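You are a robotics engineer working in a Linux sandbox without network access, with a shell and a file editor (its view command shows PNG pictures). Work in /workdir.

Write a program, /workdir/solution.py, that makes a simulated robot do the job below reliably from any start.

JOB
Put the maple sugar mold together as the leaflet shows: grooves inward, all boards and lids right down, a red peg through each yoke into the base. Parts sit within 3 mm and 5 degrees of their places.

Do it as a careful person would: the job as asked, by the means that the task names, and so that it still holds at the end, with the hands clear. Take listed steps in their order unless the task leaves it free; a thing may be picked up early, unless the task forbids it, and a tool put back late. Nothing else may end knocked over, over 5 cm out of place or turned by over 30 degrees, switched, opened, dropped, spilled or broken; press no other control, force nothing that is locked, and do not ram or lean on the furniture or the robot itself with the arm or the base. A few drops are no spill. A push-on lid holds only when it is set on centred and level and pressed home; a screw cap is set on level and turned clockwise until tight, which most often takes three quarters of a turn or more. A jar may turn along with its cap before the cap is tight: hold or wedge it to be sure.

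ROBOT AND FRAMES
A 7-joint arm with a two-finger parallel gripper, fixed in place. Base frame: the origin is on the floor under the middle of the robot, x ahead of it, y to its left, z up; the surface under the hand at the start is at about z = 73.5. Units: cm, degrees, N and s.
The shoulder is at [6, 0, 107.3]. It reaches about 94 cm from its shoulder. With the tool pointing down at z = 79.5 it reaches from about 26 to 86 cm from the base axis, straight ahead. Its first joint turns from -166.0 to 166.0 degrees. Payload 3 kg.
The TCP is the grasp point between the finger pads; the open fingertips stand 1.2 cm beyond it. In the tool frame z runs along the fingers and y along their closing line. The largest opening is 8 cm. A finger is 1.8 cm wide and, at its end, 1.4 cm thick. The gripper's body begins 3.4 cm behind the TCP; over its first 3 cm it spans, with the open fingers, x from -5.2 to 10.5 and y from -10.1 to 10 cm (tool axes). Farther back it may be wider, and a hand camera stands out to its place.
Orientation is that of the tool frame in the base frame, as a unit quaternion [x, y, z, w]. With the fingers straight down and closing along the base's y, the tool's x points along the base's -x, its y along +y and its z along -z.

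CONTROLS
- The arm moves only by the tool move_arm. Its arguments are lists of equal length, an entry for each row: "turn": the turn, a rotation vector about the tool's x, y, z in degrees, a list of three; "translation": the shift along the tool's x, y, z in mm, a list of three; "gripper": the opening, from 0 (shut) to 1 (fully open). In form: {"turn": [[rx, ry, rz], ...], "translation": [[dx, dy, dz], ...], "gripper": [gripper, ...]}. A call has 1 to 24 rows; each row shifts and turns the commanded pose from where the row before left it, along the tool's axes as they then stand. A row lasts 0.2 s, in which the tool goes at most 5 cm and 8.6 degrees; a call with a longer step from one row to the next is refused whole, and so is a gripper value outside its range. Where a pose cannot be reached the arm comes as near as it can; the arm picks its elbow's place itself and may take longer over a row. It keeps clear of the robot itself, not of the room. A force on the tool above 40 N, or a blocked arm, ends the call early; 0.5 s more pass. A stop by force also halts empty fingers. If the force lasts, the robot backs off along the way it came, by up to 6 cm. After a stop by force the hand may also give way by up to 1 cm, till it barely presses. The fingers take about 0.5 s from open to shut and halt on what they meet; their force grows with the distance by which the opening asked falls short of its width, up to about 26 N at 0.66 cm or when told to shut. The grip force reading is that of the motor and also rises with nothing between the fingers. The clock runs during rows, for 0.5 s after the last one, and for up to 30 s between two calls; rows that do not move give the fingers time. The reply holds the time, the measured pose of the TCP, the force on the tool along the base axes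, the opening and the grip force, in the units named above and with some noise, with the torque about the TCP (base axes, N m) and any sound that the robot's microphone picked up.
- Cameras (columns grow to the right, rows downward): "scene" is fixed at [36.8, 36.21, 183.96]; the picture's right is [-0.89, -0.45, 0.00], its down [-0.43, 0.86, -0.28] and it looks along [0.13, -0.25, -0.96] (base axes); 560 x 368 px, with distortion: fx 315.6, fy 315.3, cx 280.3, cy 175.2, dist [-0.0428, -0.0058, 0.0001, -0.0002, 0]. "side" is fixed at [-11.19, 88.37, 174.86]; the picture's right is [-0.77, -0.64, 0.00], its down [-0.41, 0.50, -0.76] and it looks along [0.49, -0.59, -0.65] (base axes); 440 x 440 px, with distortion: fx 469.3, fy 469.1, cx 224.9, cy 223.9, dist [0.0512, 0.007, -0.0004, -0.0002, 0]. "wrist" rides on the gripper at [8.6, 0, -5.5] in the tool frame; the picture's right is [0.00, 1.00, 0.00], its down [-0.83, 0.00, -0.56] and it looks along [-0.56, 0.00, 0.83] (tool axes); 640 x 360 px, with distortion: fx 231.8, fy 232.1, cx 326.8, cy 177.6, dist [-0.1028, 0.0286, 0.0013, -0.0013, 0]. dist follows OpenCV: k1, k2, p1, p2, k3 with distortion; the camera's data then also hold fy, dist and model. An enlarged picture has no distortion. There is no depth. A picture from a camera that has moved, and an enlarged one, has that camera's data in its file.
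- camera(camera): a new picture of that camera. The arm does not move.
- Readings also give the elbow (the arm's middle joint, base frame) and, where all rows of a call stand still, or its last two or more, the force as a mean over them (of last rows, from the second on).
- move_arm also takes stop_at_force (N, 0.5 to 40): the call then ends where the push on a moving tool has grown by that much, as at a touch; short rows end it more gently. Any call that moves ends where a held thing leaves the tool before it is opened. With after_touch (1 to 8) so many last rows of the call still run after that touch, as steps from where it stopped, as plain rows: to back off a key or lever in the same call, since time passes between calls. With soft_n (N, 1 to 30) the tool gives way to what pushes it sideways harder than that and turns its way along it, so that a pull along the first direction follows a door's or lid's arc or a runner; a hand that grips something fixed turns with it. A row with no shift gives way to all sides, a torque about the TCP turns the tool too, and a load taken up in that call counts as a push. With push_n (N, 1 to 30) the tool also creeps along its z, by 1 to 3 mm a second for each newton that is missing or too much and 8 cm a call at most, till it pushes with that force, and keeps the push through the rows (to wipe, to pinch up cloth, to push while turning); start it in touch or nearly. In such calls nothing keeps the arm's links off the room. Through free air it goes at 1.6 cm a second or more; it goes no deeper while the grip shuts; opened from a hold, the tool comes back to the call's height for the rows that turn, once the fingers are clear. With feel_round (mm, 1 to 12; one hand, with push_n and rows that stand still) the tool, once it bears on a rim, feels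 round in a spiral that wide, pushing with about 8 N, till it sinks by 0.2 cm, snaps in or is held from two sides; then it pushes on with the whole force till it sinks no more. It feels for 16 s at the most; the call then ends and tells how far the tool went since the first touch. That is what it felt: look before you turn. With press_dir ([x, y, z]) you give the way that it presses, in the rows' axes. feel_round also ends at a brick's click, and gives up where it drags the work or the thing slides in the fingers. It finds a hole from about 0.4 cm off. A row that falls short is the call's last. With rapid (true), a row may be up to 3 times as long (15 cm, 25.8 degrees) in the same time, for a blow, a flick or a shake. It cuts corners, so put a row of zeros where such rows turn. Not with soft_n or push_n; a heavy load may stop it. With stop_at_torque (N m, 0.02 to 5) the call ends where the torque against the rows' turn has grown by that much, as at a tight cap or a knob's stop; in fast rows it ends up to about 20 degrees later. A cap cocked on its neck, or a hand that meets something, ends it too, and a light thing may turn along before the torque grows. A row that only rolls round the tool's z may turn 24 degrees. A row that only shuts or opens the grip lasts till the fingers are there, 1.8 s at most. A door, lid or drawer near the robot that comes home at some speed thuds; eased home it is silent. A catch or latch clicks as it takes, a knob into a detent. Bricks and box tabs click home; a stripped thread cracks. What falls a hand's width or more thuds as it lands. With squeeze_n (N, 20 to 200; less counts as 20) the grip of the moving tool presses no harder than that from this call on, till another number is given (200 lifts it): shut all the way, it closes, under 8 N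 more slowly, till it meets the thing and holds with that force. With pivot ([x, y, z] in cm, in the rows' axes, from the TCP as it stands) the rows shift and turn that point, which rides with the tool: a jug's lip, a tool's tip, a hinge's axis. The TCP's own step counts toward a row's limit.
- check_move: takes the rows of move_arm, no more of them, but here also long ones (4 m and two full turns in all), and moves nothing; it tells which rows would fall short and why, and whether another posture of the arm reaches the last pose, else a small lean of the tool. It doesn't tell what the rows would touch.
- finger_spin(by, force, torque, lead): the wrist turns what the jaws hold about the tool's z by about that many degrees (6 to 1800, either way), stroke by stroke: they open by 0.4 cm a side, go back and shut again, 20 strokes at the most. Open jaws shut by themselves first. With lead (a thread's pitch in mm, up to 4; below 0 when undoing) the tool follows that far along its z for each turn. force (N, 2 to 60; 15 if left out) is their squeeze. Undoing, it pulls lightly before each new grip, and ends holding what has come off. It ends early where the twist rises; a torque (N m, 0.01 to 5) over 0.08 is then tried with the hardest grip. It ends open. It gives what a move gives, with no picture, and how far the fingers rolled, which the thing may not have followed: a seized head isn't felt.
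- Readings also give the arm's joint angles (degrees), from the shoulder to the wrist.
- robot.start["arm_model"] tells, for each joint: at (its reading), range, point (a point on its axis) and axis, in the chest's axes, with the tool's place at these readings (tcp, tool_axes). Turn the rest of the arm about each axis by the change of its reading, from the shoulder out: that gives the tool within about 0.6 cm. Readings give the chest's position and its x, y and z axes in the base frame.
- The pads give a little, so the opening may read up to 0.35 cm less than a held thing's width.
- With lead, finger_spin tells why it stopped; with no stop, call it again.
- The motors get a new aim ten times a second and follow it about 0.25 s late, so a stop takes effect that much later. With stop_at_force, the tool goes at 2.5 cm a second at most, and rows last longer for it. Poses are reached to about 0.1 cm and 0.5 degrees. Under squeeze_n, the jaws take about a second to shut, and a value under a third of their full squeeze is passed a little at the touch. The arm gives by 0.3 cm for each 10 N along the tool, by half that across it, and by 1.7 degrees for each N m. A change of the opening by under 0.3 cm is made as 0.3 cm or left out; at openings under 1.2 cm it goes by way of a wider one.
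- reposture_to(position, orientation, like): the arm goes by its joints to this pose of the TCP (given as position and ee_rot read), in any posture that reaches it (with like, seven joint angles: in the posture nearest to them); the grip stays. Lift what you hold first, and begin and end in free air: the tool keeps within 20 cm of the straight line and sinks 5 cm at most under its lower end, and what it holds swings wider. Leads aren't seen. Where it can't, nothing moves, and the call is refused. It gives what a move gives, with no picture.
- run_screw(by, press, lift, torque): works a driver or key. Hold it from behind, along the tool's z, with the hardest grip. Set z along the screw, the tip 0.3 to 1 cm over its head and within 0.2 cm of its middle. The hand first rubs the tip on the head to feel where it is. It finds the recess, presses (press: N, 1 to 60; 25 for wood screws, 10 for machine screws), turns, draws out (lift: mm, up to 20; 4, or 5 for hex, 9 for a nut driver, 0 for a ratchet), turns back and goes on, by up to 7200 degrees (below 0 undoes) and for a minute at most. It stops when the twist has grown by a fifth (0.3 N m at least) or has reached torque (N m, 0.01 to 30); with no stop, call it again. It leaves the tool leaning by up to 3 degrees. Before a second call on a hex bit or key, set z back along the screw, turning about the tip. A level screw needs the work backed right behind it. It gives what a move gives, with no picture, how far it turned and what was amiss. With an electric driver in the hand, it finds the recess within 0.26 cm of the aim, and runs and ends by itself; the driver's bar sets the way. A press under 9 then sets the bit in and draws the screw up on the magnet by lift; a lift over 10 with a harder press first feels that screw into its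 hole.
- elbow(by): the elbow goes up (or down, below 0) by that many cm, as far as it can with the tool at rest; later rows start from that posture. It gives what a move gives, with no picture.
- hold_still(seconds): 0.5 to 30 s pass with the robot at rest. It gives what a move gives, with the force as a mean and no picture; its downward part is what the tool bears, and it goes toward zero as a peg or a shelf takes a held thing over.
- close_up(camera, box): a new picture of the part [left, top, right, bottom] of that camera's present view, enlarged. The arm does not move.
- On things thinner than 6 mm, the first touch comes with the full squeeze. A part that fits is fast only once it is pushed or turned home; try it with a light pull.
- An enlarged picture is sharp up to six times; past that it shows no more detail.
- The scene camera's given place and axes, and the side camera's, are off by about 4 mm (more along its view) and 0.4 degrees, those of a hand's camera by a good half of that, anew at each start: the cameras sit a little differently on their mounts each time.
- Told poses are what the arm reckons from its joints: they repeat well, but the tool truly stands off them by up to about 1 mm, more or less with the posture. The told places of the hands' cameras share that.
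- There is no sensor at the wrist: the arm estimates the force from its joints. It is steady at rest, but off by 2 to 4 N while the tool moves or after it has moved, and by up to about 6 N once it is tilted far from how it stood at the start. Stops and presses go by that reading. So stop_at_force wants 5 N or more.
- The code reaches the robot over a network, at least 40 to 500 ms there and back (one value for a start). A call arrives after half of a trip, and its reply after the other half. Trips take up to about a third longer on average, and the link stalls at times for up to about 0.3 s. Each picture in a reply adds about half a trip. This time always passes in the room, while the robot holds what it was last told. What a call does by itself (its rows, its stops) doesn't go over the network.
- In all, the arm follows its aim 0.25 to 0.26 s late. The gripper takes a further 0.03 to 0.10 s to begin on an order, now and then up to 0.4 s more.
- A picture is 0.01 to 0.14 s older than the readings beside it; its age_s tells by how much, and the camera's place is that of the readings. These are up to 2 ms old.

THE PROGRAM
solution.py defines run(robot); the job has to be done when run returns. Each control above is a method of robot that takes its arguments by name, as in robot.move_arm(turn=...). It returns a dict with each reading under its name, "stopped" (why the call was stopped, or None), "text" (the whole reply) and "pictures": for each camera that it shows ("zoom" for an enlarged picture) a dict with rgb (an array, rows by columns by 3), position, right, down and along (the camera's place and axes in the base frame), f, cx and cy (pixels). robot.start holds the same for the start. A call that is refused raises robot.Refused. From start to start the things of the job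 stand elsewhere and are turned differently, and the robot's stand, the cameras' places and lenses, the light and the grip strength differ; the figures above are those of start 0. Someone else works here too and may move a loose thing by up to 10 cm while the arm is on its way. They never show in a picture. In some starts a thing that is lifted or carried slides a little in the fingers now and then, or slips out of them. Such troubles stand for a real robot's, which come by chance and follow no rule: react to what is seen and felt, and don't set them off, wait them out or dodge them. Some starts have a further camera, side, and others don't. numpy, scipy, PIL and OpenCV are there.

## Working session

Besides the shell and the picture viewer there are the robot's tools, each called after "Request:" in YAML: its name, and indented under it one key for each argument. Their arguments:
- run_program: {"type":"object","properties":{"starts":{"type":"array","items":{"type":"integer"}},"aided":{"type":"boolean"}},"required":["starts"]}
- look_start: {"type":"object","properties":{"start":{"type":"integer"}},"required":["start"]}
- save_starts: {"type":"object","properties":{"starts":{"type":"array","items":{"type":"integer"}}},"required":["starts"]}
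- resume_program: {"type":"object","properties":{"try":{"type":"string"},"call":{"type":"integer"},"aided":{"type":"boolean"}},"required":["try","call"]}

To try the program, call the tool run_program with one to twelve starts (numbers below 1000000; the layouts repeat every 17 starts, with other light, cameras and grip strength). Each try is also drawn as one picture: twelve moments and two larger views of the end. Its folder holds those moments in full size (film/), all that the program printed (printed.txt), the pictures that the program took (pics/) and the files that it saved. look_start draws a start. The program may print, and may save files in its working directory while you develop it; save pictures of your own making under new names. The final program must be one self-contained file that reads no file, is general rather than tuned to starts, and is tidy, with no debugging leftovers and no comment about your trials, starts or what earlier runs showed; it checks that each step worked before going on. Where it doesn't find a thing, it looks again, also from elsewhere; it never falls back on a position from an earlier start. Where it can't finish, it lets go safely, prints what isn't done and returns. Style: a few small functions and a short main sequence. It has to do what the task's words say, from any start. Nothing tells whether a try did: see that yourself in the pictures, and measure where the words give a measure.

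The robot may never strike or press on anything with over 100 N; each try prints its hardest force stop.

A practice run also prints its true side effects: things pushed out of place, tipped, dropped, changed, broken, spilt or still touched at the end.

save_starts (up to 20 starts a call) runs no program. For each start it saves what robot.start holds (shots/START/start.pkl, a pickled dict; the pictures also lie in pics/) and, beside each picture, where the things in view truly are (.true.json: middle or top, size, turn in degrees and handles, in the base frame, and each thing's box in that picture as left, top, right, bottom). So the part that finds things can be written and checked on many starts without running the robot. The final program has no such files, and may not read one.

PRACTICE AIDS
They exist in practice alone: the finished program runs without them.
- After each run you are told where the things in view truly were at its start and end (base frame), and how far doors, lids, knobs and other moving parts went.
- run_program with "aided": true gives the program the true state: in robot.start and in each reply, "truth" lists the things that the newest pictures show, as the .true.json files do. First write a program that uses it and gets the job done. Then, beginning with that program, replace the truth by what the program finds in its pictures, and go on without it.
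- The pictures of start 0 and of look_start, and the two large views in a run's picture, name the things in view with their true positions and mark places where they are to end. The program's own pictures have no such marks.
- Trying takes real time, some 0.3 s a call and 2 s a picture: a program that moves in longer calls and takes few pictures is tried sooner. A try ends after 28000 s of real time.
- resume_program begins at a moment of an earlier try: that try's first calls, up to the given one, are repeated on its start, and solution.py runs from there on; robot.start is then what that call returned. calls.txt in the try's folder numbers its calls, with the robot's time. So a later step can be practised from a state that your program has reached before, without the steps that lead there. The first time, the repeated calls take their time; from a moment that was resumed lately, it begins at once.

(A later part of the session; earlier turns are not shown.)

```bash
cd /workdir && cat src/p4_vision* src/p5_search*
```

```text
# ---------------------------------------------------------------- fitting shapes to pictures

MOUNT = shift(8.565, 0, -5.513) @ turn(y=-34.24) @ turn(z=90)
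LIGHT_AND_HUES = np.array([[1, 1, 1], [6, -6, 0], [0, 5, -5]], np.float32) / 3
RANDOM = np.random.default_rng(0)


class View:
    """An enlarged, undistorted picture from the wrist, with the poses of the tool and of the camera."""

    def __init__(self, picture, mount):
        told = frame(np.c_[picture["right"], picture["down"], picture["along"]], picture["position"])
        self.tool = step(six_of(told)) @ inv(MOUNT)
        self.camera, self.hand = self.tool @ mount, []
        self.f, self.centre = picture["f"], np.array([picture["cx"], picture["cy"]])
        self.rgb = picture["rgb"].astype(np.float32)
        self.tones = np.log(cv2.GaussianBlur(self.rgb, (0, 0), 0.7) + 14) @ LIGHT_AND_HUES.T

    def pixels(self, points):
        seen = apply(inv(self.camera), points)
        return self.centre + self.f * seen[..., :2] / np.maximum(seen[..., 2:], 0.1)

    def covers(self, pixels, margin=3):
        return ((pixels > margin) & (pixels < np.array(self.rgb.shape[1::-1]) - 1 - margin)).all(-1)

    def sample(self, pixels):
        return cv2.remap(self.tones, pixels.astype(np.float32), None, cv2.INTER_LINEAR,
                         borderMode=cv2.BORDER_REPLICATE)


def visible_edges(view, shape, pose, others):
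    """The points and tangents, in the base frame, of those edge samples that the view can show."""
    eye = view.camera[:3, 3]
    points, probes = (apply(pose, p) for p in shape.outline(apply(inv(pose), eye)))
    keep = np.flatnonzero(view.covers(view.pixels(points)))
    for other, place in [(shape, pose), *view.hand, *others]:
        local = inv(place)
        keep = keep[~other.hides(apply(local, probes[keep]), apply(local, eye))]
    return points[keep], shape.tangents[keep] @ pose[:3, :3].T


def edge_profiles(view, points, tangents, pivot, reach):
    """Edge strength across each sample, and how a small step of the pivot frame moves the sample."""
    pixels = view.pixels(points)
    along = unit(view.pixels(points + 0.01 * tangents) - pixels)
    across = along[:, ::-1] * (1, -1)
    moves = [(view.pixels(apply(pivot @ step(d) @ inv(pivot), points)) - pixels) / 1e-3 for d in 1e-3 * np.eye(6)]
    line = pixels[:, None] + np.arange(-reach - 1, reach + 2)[:, None] * across[:, None]
    tones = np.mean([view.sample(line + k * along[:, None]) for k in (-3, -1.5, 0, 1.5, 3)], 0)
    return norm(tones[:, 2:] - tones[:, :-2], axis=2), dot(np.array(moves), across).T


def best_step(strength, motion, sigma):
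    """Annealed random search for the step that lays the most samples on edges."""
    reach = strength.shape[1] // 2
    merit = strength ** 2 / (strength ** 2 + 0.15 ** 2)
    best, spread = np.zeros((1, 6)), 1.0
    blur = max(1.0, np.median(norm(motion * sigma, axis=1)) / 4)
    for _ in range(5):
        wide = ndimage.gaussian_filter1d(ndimage.maximum_filter1d(merit, int(blur) | 1), max(blur / 2, 0.6))
        tries = np.r_[best, best[RANDOM.integers(len(best), size=900)] + RANDOM.normal(size=(900, 6)) * sigma * spread]
        column = np.clip(np.rint(tries @ motion.T).astype(int) + reach, 0, 2 * reach)
        score = wide[np.arange(len(wide)), column].mean(1) - 0.004 * ((tries / sigma) ** 2).sum(1)
        best, spread, blur = tries[np.argsort(-score)[:12]], spread * 0.5, max(1.0, blur * 0.55)
    return best[0]


def edge_peaks(strength):
    """For each column of the profiles: the place of its peak, if it is one, and the peak's merit."""
    left, mid, right = strength[:, :-2], strength[:, 1:-1], strength[:, 2:]
    peak = (mid > left) & (mid >= right)
    places = np.arange(mid.shape[1]) - mid.shape[1] // 2 + (right - left) / (2 * np.maximum(2 * mid - left - right, 1e-6))
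    return np.where(peak, places, 99), peak * mid ** 2 / (mid ** 2 + 0.12 ** 2)


class Fit:
    """The pose of a shape in some views, sought within about sigma (a step of the pivot frame) of a guess.

    support is the share of its edges that the pictures bear out, in the direction where that is least.
    """

    def __init__(self, views, shape, guess, sigma, others=(), pivot=None):
        self.views, self.guess, self.pivot = views, guess, guess if pivot is None else pivot
        self.pose, self.moved, self.information = guess, np.zeros(6), np.zeros((6, 6))
        self.support = self.share = 0.0
        sigma = np.array(sigma, float)
        for window in (None, 2.5, 1.5, 1.0):
            seen = [(view, *visible_edges(view, shape, self.pose, others)) for view in views]
            self.count = sum(len(points) for _, points, _ in seen)
            if self.count < 12:
                return
            strength, motion = self.profiles(seen, 6)
            if window:
                change = self.polish(strength, motion, sigma, window)
            else:
                reach = int(np.clip(3 * np.percentile(norm(motion * sigma, axis=1), 90), 6, 90))
                change = best_step(*self.profiles(seen, reach, 1 + self.count // 500), sigma)
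            self.moved = six_of(step(self.moved) @ step(change))
            self.pose = self.pivot @ step(self.moved) @ inv(self.pivot) @ guess

    def profiles(self, seen, reach, thin=1):
        each = [edge_profiles(view, points[::thin], tangents[::thin], self.pivot @ step(self.moved), reach)
                for view, points, tangents in seen if len(points)]
        return map(np.concatenate, zip(*each))

    def polish(self, strength, motion, sigma, window):
        """Robust least squares on the nearest edge peaks."""
        places, merit = edge_peaks(strength)
        change, rows = np.zeros(6), np.arange(len(places))
        for _ in range(6):
            miss = places - (motion @ change)[:, None]
            weights = merit * np.exp(-0.5 * (miss / window) ** 2)
            pick = weights.argmax(1)
            weighted = motion.T * weights[rows, pick] / 1.5 ** 2
            self.information = weighted @ motion
            change = change + np.linalg.solve(self.information + np.diag(sigma ** -2.0),
                                              weighted @ miss[rows, pick] - (self.moved + change) / sigma ** 2)
        matched, ways = (merit * (abs(miss) < 1.5)).max(1) > 0.4, unit(motion[:, :3])
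        self.share, spare = matched.mean(), 6 * np.eye(3)
        self.support = eigvalsh(ways[matched].T @ ways[matched] + self.share * spare, ways.T @ ways + spare)[0]
        return change

    def steadied(self, sigma):
        """The pose blended with a guess that is good to sigma, unless the picture contradicts it."""
        noise = inv(self.information + 1e-3 * np.eye(6)) + np.diag([0.01, 0.01, 0.01, 0.04, 0.04, 0.04]) ** 2
        prior = np.diag(np.square(sigma))
        weighted = np.linalg.solve(noise + prior, self.moved)
        if self.moved @ weighted > 20:
            return self.pose
        return self.pivot @ step(prior @ weighted) @ inv(self.pivot) @ self.guess


def calibrated_mount(fits):
    """The camera's seat on the hand that makes all these fits of one flat-lying thing agree."""
    arm_noise = 0.03 ** 2 * np.eye(6)
    weights = [np.linalg.cholesky(inv(inv(f.information) / 4 + arm_noise)).T for f in fits]
    seen = [inv(f.views[0].camera) @ f.pose for f in fits]
    lying = shift(*fits[0].pose[:2, 3], TABLE) @ turn(z=heading(fits[0].pose[:, 0]))

    def misfit(x):
        errors = [w @ six_of(inv(lying @ step(x[6:])) @ f.views[0].tool @ MOUNT @ step(x[:6]) @ s)
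                  for w, f, s in zip(weights, fits, seen)]
        return np.concatenate([*errors, x / ([0.25] * 6 + [5, 5, 0.07, 0.06, 0.06, 5])])

    return MOUNT @ step(least_squares(misfit, np.zeros(12)).x[:6])


# ---------------------------------------------------------------- searching pictures for a shape

# Against the table top: the ranges of hue (from red toward yellow), of saturation and of lightness.
COLOUR_RANGES = {
    YELLOW: ((53, 72), (0.14, 0.9), (-1.5, 2)), ORANGE: ((42, 56), (0.2, 0.8), (-1.2, 2)),
    RUST: ((18, 42), (0.42, 1.4), (-2.2, 2)), BROWN: ((22, 52), (0.14, 0.58), (-2.4, -0.2)),
    DARK: ((-20, 42), (0.05, 0.36), (-3, -0.25)), RED: ((-8, 17), (0.45, 2), (-2, 2)),
    PAPER: ((5, 60), (0.035, 0.2), (-0.5, 2))}
ON_TABLE = np.array([1, 1, 0.1, 0.05, 0.05, 5.0])
TUMBLED = np.array([1, 1, 1, 8, 8, 8.0])


def light_and_tint(view):
    red, green, blue = np.log(cv2.GaussianBlur(view.rgb, (0, 0), 1.0) + 6).transpose(2, 0, 1)
    return (red + green + blue) / 3, red - green + 1j * (green - blue)


def table_grid(spacing):
    """A square grid of points on the table's level, all around the robot."""
    return np.mgrid[-110:110:spacing, -110:110:spacing, TABLE:TABLE + 0.5][..., 0].transpose(1, 2, 0)


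def lookup(image, pixels):
    """The image's values at the nearest pixels; those beyond its border get the border's."""
    columns, rows = np.moveaxis(np.clip(pixels + 0.5, 0, np.array(image.shape[1::-1]) - 1).astype(np.int32), -1, 0)
    return image[rows, columns]


def table_tint(views):
    """The commonest tint in the middle of the views."""
    tints = np.ravel([light_and_tint(view)[1][60:220:4, 200:440:4] for view in views])
    tries = RANDOM.choice(tints, 300)
    commonest = tries[(abs(tries[:, None] - tints) < 0.02).sum(1).argmax()]
    return tints[abs(tints - commonest) < 0.04].mean()


def silhouette(view, shape, pose):
    mask = np.zeros(view.rgb.shape[:2], np.uint8)
    for corners in apply(pose, shape.corners).reshape(-1, 8, 3):
        if apply(inv(view.camera), corners)[:, 2].min() > 1:
            cv2.fillConvexPoly(mask, cv2.convexHull(np.rint(view.pixels(corners)).astype(np.int32)), 1)
    return cv2.dilate(mask, np.ones((3, 3))) > 0


def evidence(view, tint, known):
    """For each pixel, what speaks for each colour and for edges of each direction, leaving out known things."""
    light, tints = light_and_tint(view)
    hue, saturation = np.angle(tints - tint, deg=True), abs(tints - tint)
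    light -= np.percentile(light[saturation <= np.percentile(saturation, 15)], 70)
    colours = np.ones((*light.shape, len(COLOUR_RANGES)), np.float32)
    for colour, ranges in COLOUR_RANGES.items():
        for value, (low, high), soft in zip((hue, saturation, light), ranges, (2, 0.015, 0.06)):
            colours[..., colour] *= expit((value - low) / soft) * expit((high - value) / soft)
    dy, dx = np.gradient(view.tones, axis=(0, 1))
    edges = np.dstack([dot(dx, dx), 2 * dot(dx, dy), dot(dy, dy)])
    maps = np.dstack([colours - 0.5, edges / (edges[..., :1] + edges[..., 2:] + 0.06 ** 2)])
    for shape, pose in known:
        maps[silhouette(view, shape, pose), np.bincount(shape.colours).argmax()] = 0
        traced = np.zeros(light.shape, np.uint8)
        for pixel in view.pixels(visible_edges(view, shape, pose, [])[0]):
            cv2.circle(traced, np.rint(pixel).astype(int).tolist(), 2, 1, -1)
        maps[traced > 0, -3:] = 0
    for shape, pose in view.hand:
        maps[silhouette(view, shape, pose)] = 0
    maps = ndimage.gaussian_filter(maps, (1.5, 1.5, 0))
    maps[[0, -1]] = maps[:, [0, -1]] = 0
    return maps


class Search:
    """Finds a shape by its colours and edges in several views."""

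    def __init__(self, views, tint, shape, known):
        self.views, self.shape, self.known = views, shape, known
        self.maps = [evidence(view, tint, known) for view in views]
        outward = shape.face_a + shape.face_b
        on_rod = ~outward.any(1)
        spokes = unit(RANDOM.normal(size=outward.shape) * (1, 1, 0)) * (shape.radii[:, None] + 0.7)
        outside = shape.points + np.where(on_rod[:, None], spokes, 0.6 * outward)
        free = RANDOM.permutation(np.flatnonzero(~shape.holds(outside, 0.3)))
        pick = free[np.argsort(np.arange(len(free)) % 7, kind="stable")][:96]
        self.colours = shape.colours[pick]
        self.probes = np.float32([(shape.points - 0.22 * outward)[pick], outside[pick], shape.points[pick],
                                  (shape.points + 0.2 * shape.tangents)[pick]])

    def score(self, poses, count=96):
        """High where the shape's colours fill its outline and end there, at edges."""
        total, probes, colours = 0, self.probes[:, :count], self.colours[:count]
        for view, maps in zip(self.views, self.maps):
            local = np.float32(inv(view.camera) @ poses)
            seen = local[:, :3, :3] @ probes.reshape(-1, 3).T + local[:, :3, 3:]
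            x, y = (view.f * seen[:, i] / np.maximum(seen[:, 2], 0.1) + view.centre[i] for i in (0, 1))
            cells = (np.clip(y + 0.5, 0, maps.shape[0] - 1).astype(np.int32) * maps.shape[1]
                     + np.clip(x + 0.5, 0, maps.shape[1] - 1).astype(np.int32)) * maps.shape[2]
            (inside, outside, edge, _), x, y = (np.split(a, 4, axis=1) for a in (cells, x, y))
            nx, ny, flat = y[3] - y[2], x[2] - x[3], maps.ravel()
            edge = edge + len(COLOUR_RANGES)
            across = (flat[edge] * nx * nx + flat[edge + 1] * nx * ny + flat[edge + 2] * ny * ny) / (nx * nx + ny * ny + 1e-6)
            total = total + (flat[inside + colours] - 0.6 * flat[outside + colours] + across).mean(1)
        return total

    def seeds(self, stances):
        """Poses in these stances, turned every way, wherever the shape's colours show."""
        places = table_grid(0.8).reshape(-1, 3) + UP * min(3, self.shape.middle[2])
        places = places[abs(norm(places[:, :2], axis=1) - 68) < 40]
        shown = sum(lookup(maps[..., np.unique(self.colours)].max(2), view.pixels(places))
                    for view, maps in zip(self.views, self.maps))
        places = places[np.argsort(-shown)[:np.clip((shown > 0.25).sum(), 200, 4000)]]
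        count = 30000
        poses = turns(RANDOM.uniform(0, 360, (count, 1)) * UP) @ np.array(stances)[RANDOM.integers(len(stances), size=count)]
        poses[:, :2, 3] += (RANDOM.choice(places, count) - poses[:, :3, :3] @ self.shape.middle)[:, :2]
        poses[:, 2, 3] += TABLE
        return poses

    def candidates(self, stances, sigma):
        """The best poses after a random climb from the best seeds, the best first."""
        poses = self.seeds(stances)
        poses = poses[np.argsort(-np.concatenate([self.score(part, 24) for part in np.split(poses, 10)]))[:1500]]
        corners = np.c_[self.shape.corners, np.ones(len(self.shape.corners))]
        for keep, size in ((200, 1.0), (120, 0.8), (80, 0.6), (60, 0.45), (50, 0.3), (40, 0.2), (40, 0.15)):
            poses = poses[np.argsort(-self.score(poses))[:keep]]
            noise = RANDOM.normal(size=(keep, 30, 6)) * sigma * size * (np.arange(30) > 0)[:, None]
            tries = turns(noise[..., 3:]) @ poses[:, None]
            tries[..., :3, 3] += (poses[:, None] - tries)[..., :3, :] @ np.r_[self.shape.middle, 1] + noise[..., :3]
            tries[..., 2, 3] += np.maximum(0, TABLE - 0.15 - (tries[..., 2, :] @ corners.T).min(-1))
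            poses = tries[np.arange(keep), self.score(tries.reshape(-1, 4, 4)).reshape(keep, 30).argmax(1)]
        chosen = []
        for pose in poses[np.argsort(-self.score(poses))]:
            if all(apart(self.shape, pose, other) > 2 for other in chosen):
                chosen.append(pose)
        return chosen[:6]

    def judge(self, pose, sigma):
        """How well edges and colours bear this pose out, from 0 to 1, and the pose fitted to the edges."""
        fit = Fit(self.views, self.shape, pose, sigma * 0.35, self.known, shift(*apply(pose, self.shape.middle)))
        inside = apply(fit.pose, self.probes[0])
        shown = np.concatenate([lookup(maps, view.pixels(inside))[np.arange(len(inside)), self.colours]
                                for view, maps in zip(self.views, self.maps)])
        colour = 0.5 + 0.5 * shown.sum() / (abs(shown).sum() + 3)
        taken = any(shape.holds(apply(inv(place), inside), -0.1).mean() > 0.1 for shape, place in self.known)
        return 0 if taken else fit.support * colour, fit.pose

    def ranked(self, poses, sigma):
        return sorted((self.judge(pose, sigma) for pose in poses), key=lambda verdict: -verdict[0])
```

```bash
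cd /workdir && cat src/p6_arm* src/p7_scene*
```

```text
# ---------------------------------------------------------------- the arm

SHOULDER = np.array([6.0, 0.0, 107.3])
TRAVEL_LEVEL = TABLE + 11.5


class Trouble(Exception):
    """A step did not work; what follows has to look afresh."""


def azimuth(place):
    return heading(place[:3] - SHOULDER)


def posture(tool):
    """The hand's spin, sideways lean and inward lean, counted from the arm's direction."""
    tool = turn(z=-azimuth(tool[:, 3])) @ tool
    axis = np.cross(tool[:3, 2], UP)
    lean = unit(axis) * np.degrees(np.arctan2(norm(axis), -tool[2, 2]))
    return wrap(heading(-(turn(*-lean) @ tool)[:, 0]) - 45) + 45, lean[0], lean[1]


def posed(place, spin, sideways, inward):
    return shift(*place) @ turn(z=azimuth(place)) @ turn(sideways, inward) @ turn(z=spin) @ DOWN


def reachable(tool):
    spin, sideways, inward = posture(tool)
    wrist = apply(tool, (0, 0, -20.7)) - SHOULDER
    stretch = np.hypot(wrist @ tool[:3, 2], norm(np.cross(wrist, tool[:3, 2])) - 8.8)
    return 30 < stretch < 71.3 and abs(spin - 45) + 0.8 * abs(sideways) < 147 and inward > -48 and tool[2, 2] < -0.25


def strain(tool):
    """How awkward a pose is for the arm."""
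    spin, sideways, inward = posture(tool)
    return ((spin - 45) / 240) ** 2 + (sideways ** 2 + inward ** 2) / 28 ** 2


def backed(tool, distance):
    """The tool drawn back and up, square to the line on which the fingers close."""
    return tool @ shift(*distance * unit(tool[2, :3] * (2, 0, 2) - UP))


def route(start, goal, level):
    """Three lists of poses: up to level, across without winding the wrist past its stop, and down to goal."""
    ends = [np.r_[pose[:3, 3], posture(pose)] for pose in (start, goal)]
    corners = [ends[0], *[np.r_[end[:2], max(end[2], level), end[3:]] for end in ends], ends[1]]
    for a, b in zip(corners, corners[1:]):
        swing = abs(b[3] - a[3]) + abs(azimuth(b) - azimuth(a)) + norm(b[4:] - a[4:])
        shares = np.linspace(0, 1, int(np.ceil(max(norm(b[:3] - a[:3]) / 3, swing / 7) * 1.2)) + 1)[1:]
        yield [posed(at[:3], *at[3:]) for at in a + np.outer(shares + np.sin(np.pi * shares / 2) ** 2, b - a) / 2]


class Arm:
    """The robot's arm; load is the part in its fingers, with a pose in the tool frame."""

    def __init__(self, robot):
        self.robot, self.mount, self.skew, self.gripper, self.load = robot, MOUNT, STILL, 1.0, None
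        self.read(robot.start)

    def read(self, reply):
        self.stopped, self.opening = reply["stopped"], reply["grip_width"]
        self.told = frame(Rotation.from_quat(reply["ee_rot"]).as_matrix(), reply["position"]); self.reply = reply

    @property
    def pose(self):
        return self.told @ self.skew

    def solids(self, tool):
        return hand_at(tool, self.opening) + ([(self.load.kind.shape, tool @ self.load.pose)] if self.load else [])

    def follow(self, poses, rest=0, **options):
        """Go through these poses, a row each. True if nothing stopped the arm."""
        rows = [six_of(inv(a) @ b) for a, b in zip([self.pose, *poses], poses)] + [np.zeros(6)] * rest
        for first in range(0, len(rows), 24):
            part = np.array(rows[first:first + 24])
            self.read(self.robot.move_arm(turn=part[:, 3:].tolist(), translation=(10 * part[:, :3]).tolist(),
                                          gripper=[self.gripper] * len(part), **options))
            if self.stopped: LOG('STOP', self.stopped[:46], self.reply["wrist_force"], self.reply['position'], self.reply['clock'])
            if self.load and self.opening < 0.3:
                name, self.load = self.load.kind.name, None
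                raise Trouble(f"the {name} fell out of the fingers")
            if self.stopped:
                return False
        return True

    def move(self, goal, stride=2.0, **options):
        """A straight move with rows of at most stride."""
        way = six_of(inv(self.pose) @ goal)
        count = int(max(norm(way[:3]) / stride, norm(way[3:]) / min(7, 4 * stride))) + 1
        return self.follow([self.pose @ step(way * (i + 1) / count) for i in range(count)], **options)

    def travel(self, goal, obstacles):
        """Go to goal, crossing over high enough for the hand and its load to clear everything."""
        for level in np.arange(TRAVEL_LEVEL, TRAVEL_LEVEL + 40, 1.5):
            up, across, down = route(self.pose, goal, level)
            swept = [solid for tool in up[-1:] + across for solid in self.solids(tool)]
            if not swept or lowest(swept) > TRAVEL_LEVEL and not collides(swept, obstacles, 0.8):
                break
        if not self.follow(up + across + down, rest=1):
            raise Trouble("the arm was stopped on its way")
        miss = six_of(inv(self.pose) @ goal)
        if norm(miss[:3]) > 1.5 or norm(miss[3:]) > 6:
            LOG('miss', miss, posture(goal), self.reply['joint angles'])
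            self.untangle()
            raise Trouble("the arm fell short")

    def untangle(self):
        """Rise and take up the arm's usual posture."""
        self.move(raised(self.pose, max(0, SHOULDER[2] - self.pose[2, 3])), 4)
        angle = azimuth(self.pose[:, 3])
        home = posed(SHOULDER + 48 * turn(z=angle)[:3, 0], 0, 0, 0)
        self.read(self.robot.reposture_to(position=home[:3, 3].tolist(), like=[angle, 0, 0, 115, 0, 65, 0],
                                          orientation=Rotation.from_matrix(home[:3, :3]).as_quat().tolist()))

    def settle(self, goal, marks, tolerance):
        """Nudge the sticking joints until the marks (points in the tool frame) lie under or over their goals."""
        for _ in range(9):
            errors = apply(goal, marks) - apply(self.pose, marks)
            if norm(errors[:, :2], axis=1).max() < tolerance and abs(errors[:, 2].mean()) < 0.1:
                break
            twist = six_of(goal @ inv(self.pose))[3:]
            twist = np.where(abs(twist) > 0.17, twist, 0)
            middle = apply(self.pose, marks.mean(0))
            gain = 1.0 if norm(errors.mean(0)) > 0.15 else 0.6
            self.move(shift(*middle + gain * errors.mean(0)) @ turn(*gain * twist) @ shift(*-middle) @ self.pose)
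        LOG('settle', _, (errors[:, :2] * 10).round(1).tolist())

    def set_opening(self, opening):
        self.gripper = float(np.clip(opening / 8, 0, 1))
        self.follow([], rest=3)

    def look(self, points=None):
        """A picture from the wrist, enlarged around these points."""
        self.read(self.robot.hold_still(seconds=0.5))
        low, high = np.array([0, 0]), np.array([640, 360])
        if points is not None:
            seen = apply(inv(self.pose @ self.mount), points)
            pixels = np.clip((327, 178) + 232 * seen[:, :2] / np.maximum(seen[:, 2:], 0.1), low, high)
            half = np.array([16, 9]) * np.clip(max((np.ptp(pixels, axis=0) / 2 + 10) / (16, 9)), 5, 20)
            middle = np.clip((pixels.min(0) + pixels.max(0)) / 2, low + half, high - half)
            low, high = middle - half, middle + half
        reply = self.robot.close_up(camera="wrist", box=[int(v) for v in (*low, *high)])
        view = View(reply["pictures"]["zoom"], self.mount)
        view.hand, self.skew = self.solids(view.tool), frame((inv(self.told) @ view.tool)[:3, :3], 0)
        return view


# ---------------------------------------------------------------- what stands where

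LOOSE = np.array([0.35, 0.35, 0.05, 0.1, 0.1, 2.0])
NUDGED = np.array([0.25, 0.25, 0.06, 0.15, 0.15, 0.8])
SEATED = np.array([0.2, 0.2, 0.2, 1.2, 1.2, 1.2])
FACES_UP = (STILL, turn(x=180), turn(y=90), turn(y=-90), turn(x=90), turn(x=-90))


def resting(shape, rotation):
    """The shape's pose with this rotation, its middle over the origin and its lowest corner at zero."""
    pose = rotation @ shift(*-shape.middle)
    return raised(pose, -lowest([(shape, pose)]))


def tumbles(shape):
    """Stances of a fallen part: on each face or tilted any way, on the table or on top of something."""
    tilts = turns(RANDOM.normal(size=(600, 3)) * np.repeat([2, 8, 40], 200)[:, None])
    heights = np.maximum(0, RANDOM.uniform(-7, 7, 600))
    return [raised(resting(shape, tilt @ FACES_UP[i % 6]), heights[i]) for i, tilt in enumerate(tilts)]


def flipped(shape, pose):
    """The pose and its half turns about each of the shape's axes."""
    return [pose @ shift(*shape.middle) @ turn(*axis) @ shift(*-shape.middle) for axis in 180 * np.eye(4, 3)]


def righted(kind, pose):
    """Of the poses that are all the same to a part, the one that is best to grip."""
    if kind is CROSS and pose[2, 2] < 0:
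        return flipped(kind.shape, pose)[0]
    return pose @ turn(z=heading(pose[2])) if kind is PEG and pose[2, 2] < 0.99 else pose


def levelled(kind, pose):
    """A measured pose, made level and set on the table where it nearly is so."""
    face = max(FACES_UP, key=lambda f: f[2, :3] @ pose[2, :3])
    level = turn(z=heading((pose @ inv(face))[:, 0])) @ face
    level = shift(*apply(pose, kind.shape.middle) - apply(level, kind.shape.middle)) @ level
    if apart(kind.shape, level, pose) > 0.25:
        return pose
    gap = lowest([(kind.shape, level)]) - TABLE
    return raised(level, -gap) if gap < 0.25 else level


class Scene:
    """The things that are known to be on the table, and those that have yet to be found."""

    def __init__(self):
        self.base = Thing(BASE, STILL)
        self.things, self.absent = [], [self.base, *[Thing(k, STILL, range(len(k.seats))) for k in FIXTURES]]
        self.views, self.tint = [], None

    def members(self):
        return [member for thing in self.things for member in thing.members()]

    def solids(self, *but):
        return [(member.kind.shape, member.pose) for member in self.members() if member not in but]

    def spare(self, kind):
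        return [m for m in self.members() if m.kind is kind and m not in self.base.members()]

    def lacks(self, kind, load):
        return sum(thing.kind is kind for thing in self.members() + [load] * bool(load)) < kind.count

    def open_seats(self):
        """The empty seats of the leaflet's first step that is not complete."""
        empty = [seat for seat in range(len(BASE.seats)) if seat not in self.base.parts]
        return [seat for seat in empty if BASE.seats[seat][0] is BASE.seats[empty[0]][0]]

    def remove(self, part):
        self.things = [thing for thing in self.things if thing is not part]
        for thing in self.things:
            thing.parts = {seat: other for seat, other in thing.parts.items() if other is not part}

    def confirm(self, thing, views, sigma):
        """Fit a thing, with what it holds, near where it was. True if it is there."""
        fit = Fit(views, thing.whole, thing.pose, sigma, self.solids(*thing.members()), shift(*thing.middle))
        LOG('confirm', thing.kind.name, fit.support, fit.count, fit.moved); len(views) == 1 and DRAW(views[0], thing.whole, fit.pose, self.solids(*thing.members()))
        if fit.support > 0.5:
            thing.move_to(fit.pose)
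        return fit.support > 0.5

    def find(self, thing):
        """Search for a thing that stands on the table. True if it is found."""
        search = Search(self.views, self.tint, thing.whole, self.solids())
        merit, pose = search.ranked(search.candidates([thing.kind.stance], ON_TABLE), ON_TABLE)[0]
        LOG('find', thing.kind.name, list(thing.parts), merit, six_of(pose))
        if merit > 0.4:
            thing.move_to(pose)
            self.things.append(thing)
        return merit > 0.4

    def check_rack(self, rack, load):
        """Which of the rack's seats hold a part."""
        for seat, (kind, nominal) in enumerate(rack.kind.seats):
            if seat in rack.parts or self.lacks(kind, load):
                part = rack.parts.pop(seat, None) or Thing(kind, rack.pose @ nominal)
                if self.confirm(part, self.views, SEATED * (1, 1, 0.3, 1, 1, 1)):
                    rack.parts[seat] = part

    def update(self, views, load):
        """Bring everything up to date with new views of the whole table."""
        self.views, self.tint = views, table_tint(views)
        for thing in list(self.things):
            if not self.confirm(thing, views, LOOSE):
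                self.remove(thing)
                self.absent += [thing] * (thing.kind not in PARTS)
        self.absent = [thing for thing in self.absent if not self.find(thing)
                       and not (thing.parts and thing is not self.base and self.find(Thing(thing.kind, STILL)))]
        for rack in self.things:
            if rack is not self.base:
                self.check_rack(rack, load)
        for kind in (YOKE, LID):
            while self.lacks(kind, load) and self.find(Thing(kind, STILL)):
                pass
        SNAP('survey', self, views)

    def sits_right(self, seat, views):
        """Whether the part in this seat of the base is right down, as far as the views show it."""
        part, nominal = self.base.parts[seat], self.base.pose @ BASE.seats[seat][1]
        fit = Fit(views, part.kind.shape, nominal, SEATED, self.solids(part), nominal @ shift(*part.kind.shape.middle))
        LOG('sits', seat, fit.support, fit.count, fit.moved, apart(part.kind.shape, fit.pose, nominal)); DRAW(views[0], part.kind.shape, fit.pose, self.solids(part))
        return fit.count < 25 * len(views) or fit.support > 0.45 and apart(part.kind.shape, fit.pose, nominal) < 0.55

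    def fallen(self, kind, views, hints):
        """The likeliest poses of a part that may lie any way, each with its merit, the best first."""
        search = Search(views, self.tint, kind.shape, self.solids())
        ranked = search.ranked(search.candidates(tumbles(kind.shape), TUMBLED) + hints, TUMBLED)
        return search.ranked(flipped(kind.shape, ranked[0][1]) + [pose for _, pose in ranked[1:]], TUMBLED / 2)

    def adopt(self, kind, pose):
        """Add a part that was found again: to the mold if it sits in a seat, else as a loose one."""
        pose = levelled(kind, righted(kind, pose))
        for seat, (wanted, nominal) in enumerate(BASE.seats):
            if wanted is kind and seat not in self.base.parts and any(
                    apart(kind.shape, pose @ same, self.base.pose @ nominal) < 0.5 for same in kind.same):
                self.base.parts[seat] = Thing(kind, self.base.pose @ nominal)
                return
        self.things.append(Thing(kind, pose))

    def room(self):
        """For each square cm amid the things, how far around it the table is bare."""
        grid = table_grid(1)
        bare = np.any([view.covers(view.pixels(grid))
                       & (abs(lookup(light_and_tint(view)[1], view.pixels(grid)) - self.tint) < 0.07)
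                       for view in self.views], 0)
        cells = np.concatenate([(thing.corners - grid[0, 0])[:, 1::-1] for thing in self.things]).astype(np.int32)
        amid = cv2.fillConvexPoly(np.zeros(bare.shape, np.uint8), cv2.convexHull(cells), 1)
        return grid, ndimage.distance_transform_edt(bare & ndimage.binary_dilation(amid, iterations=2))
```

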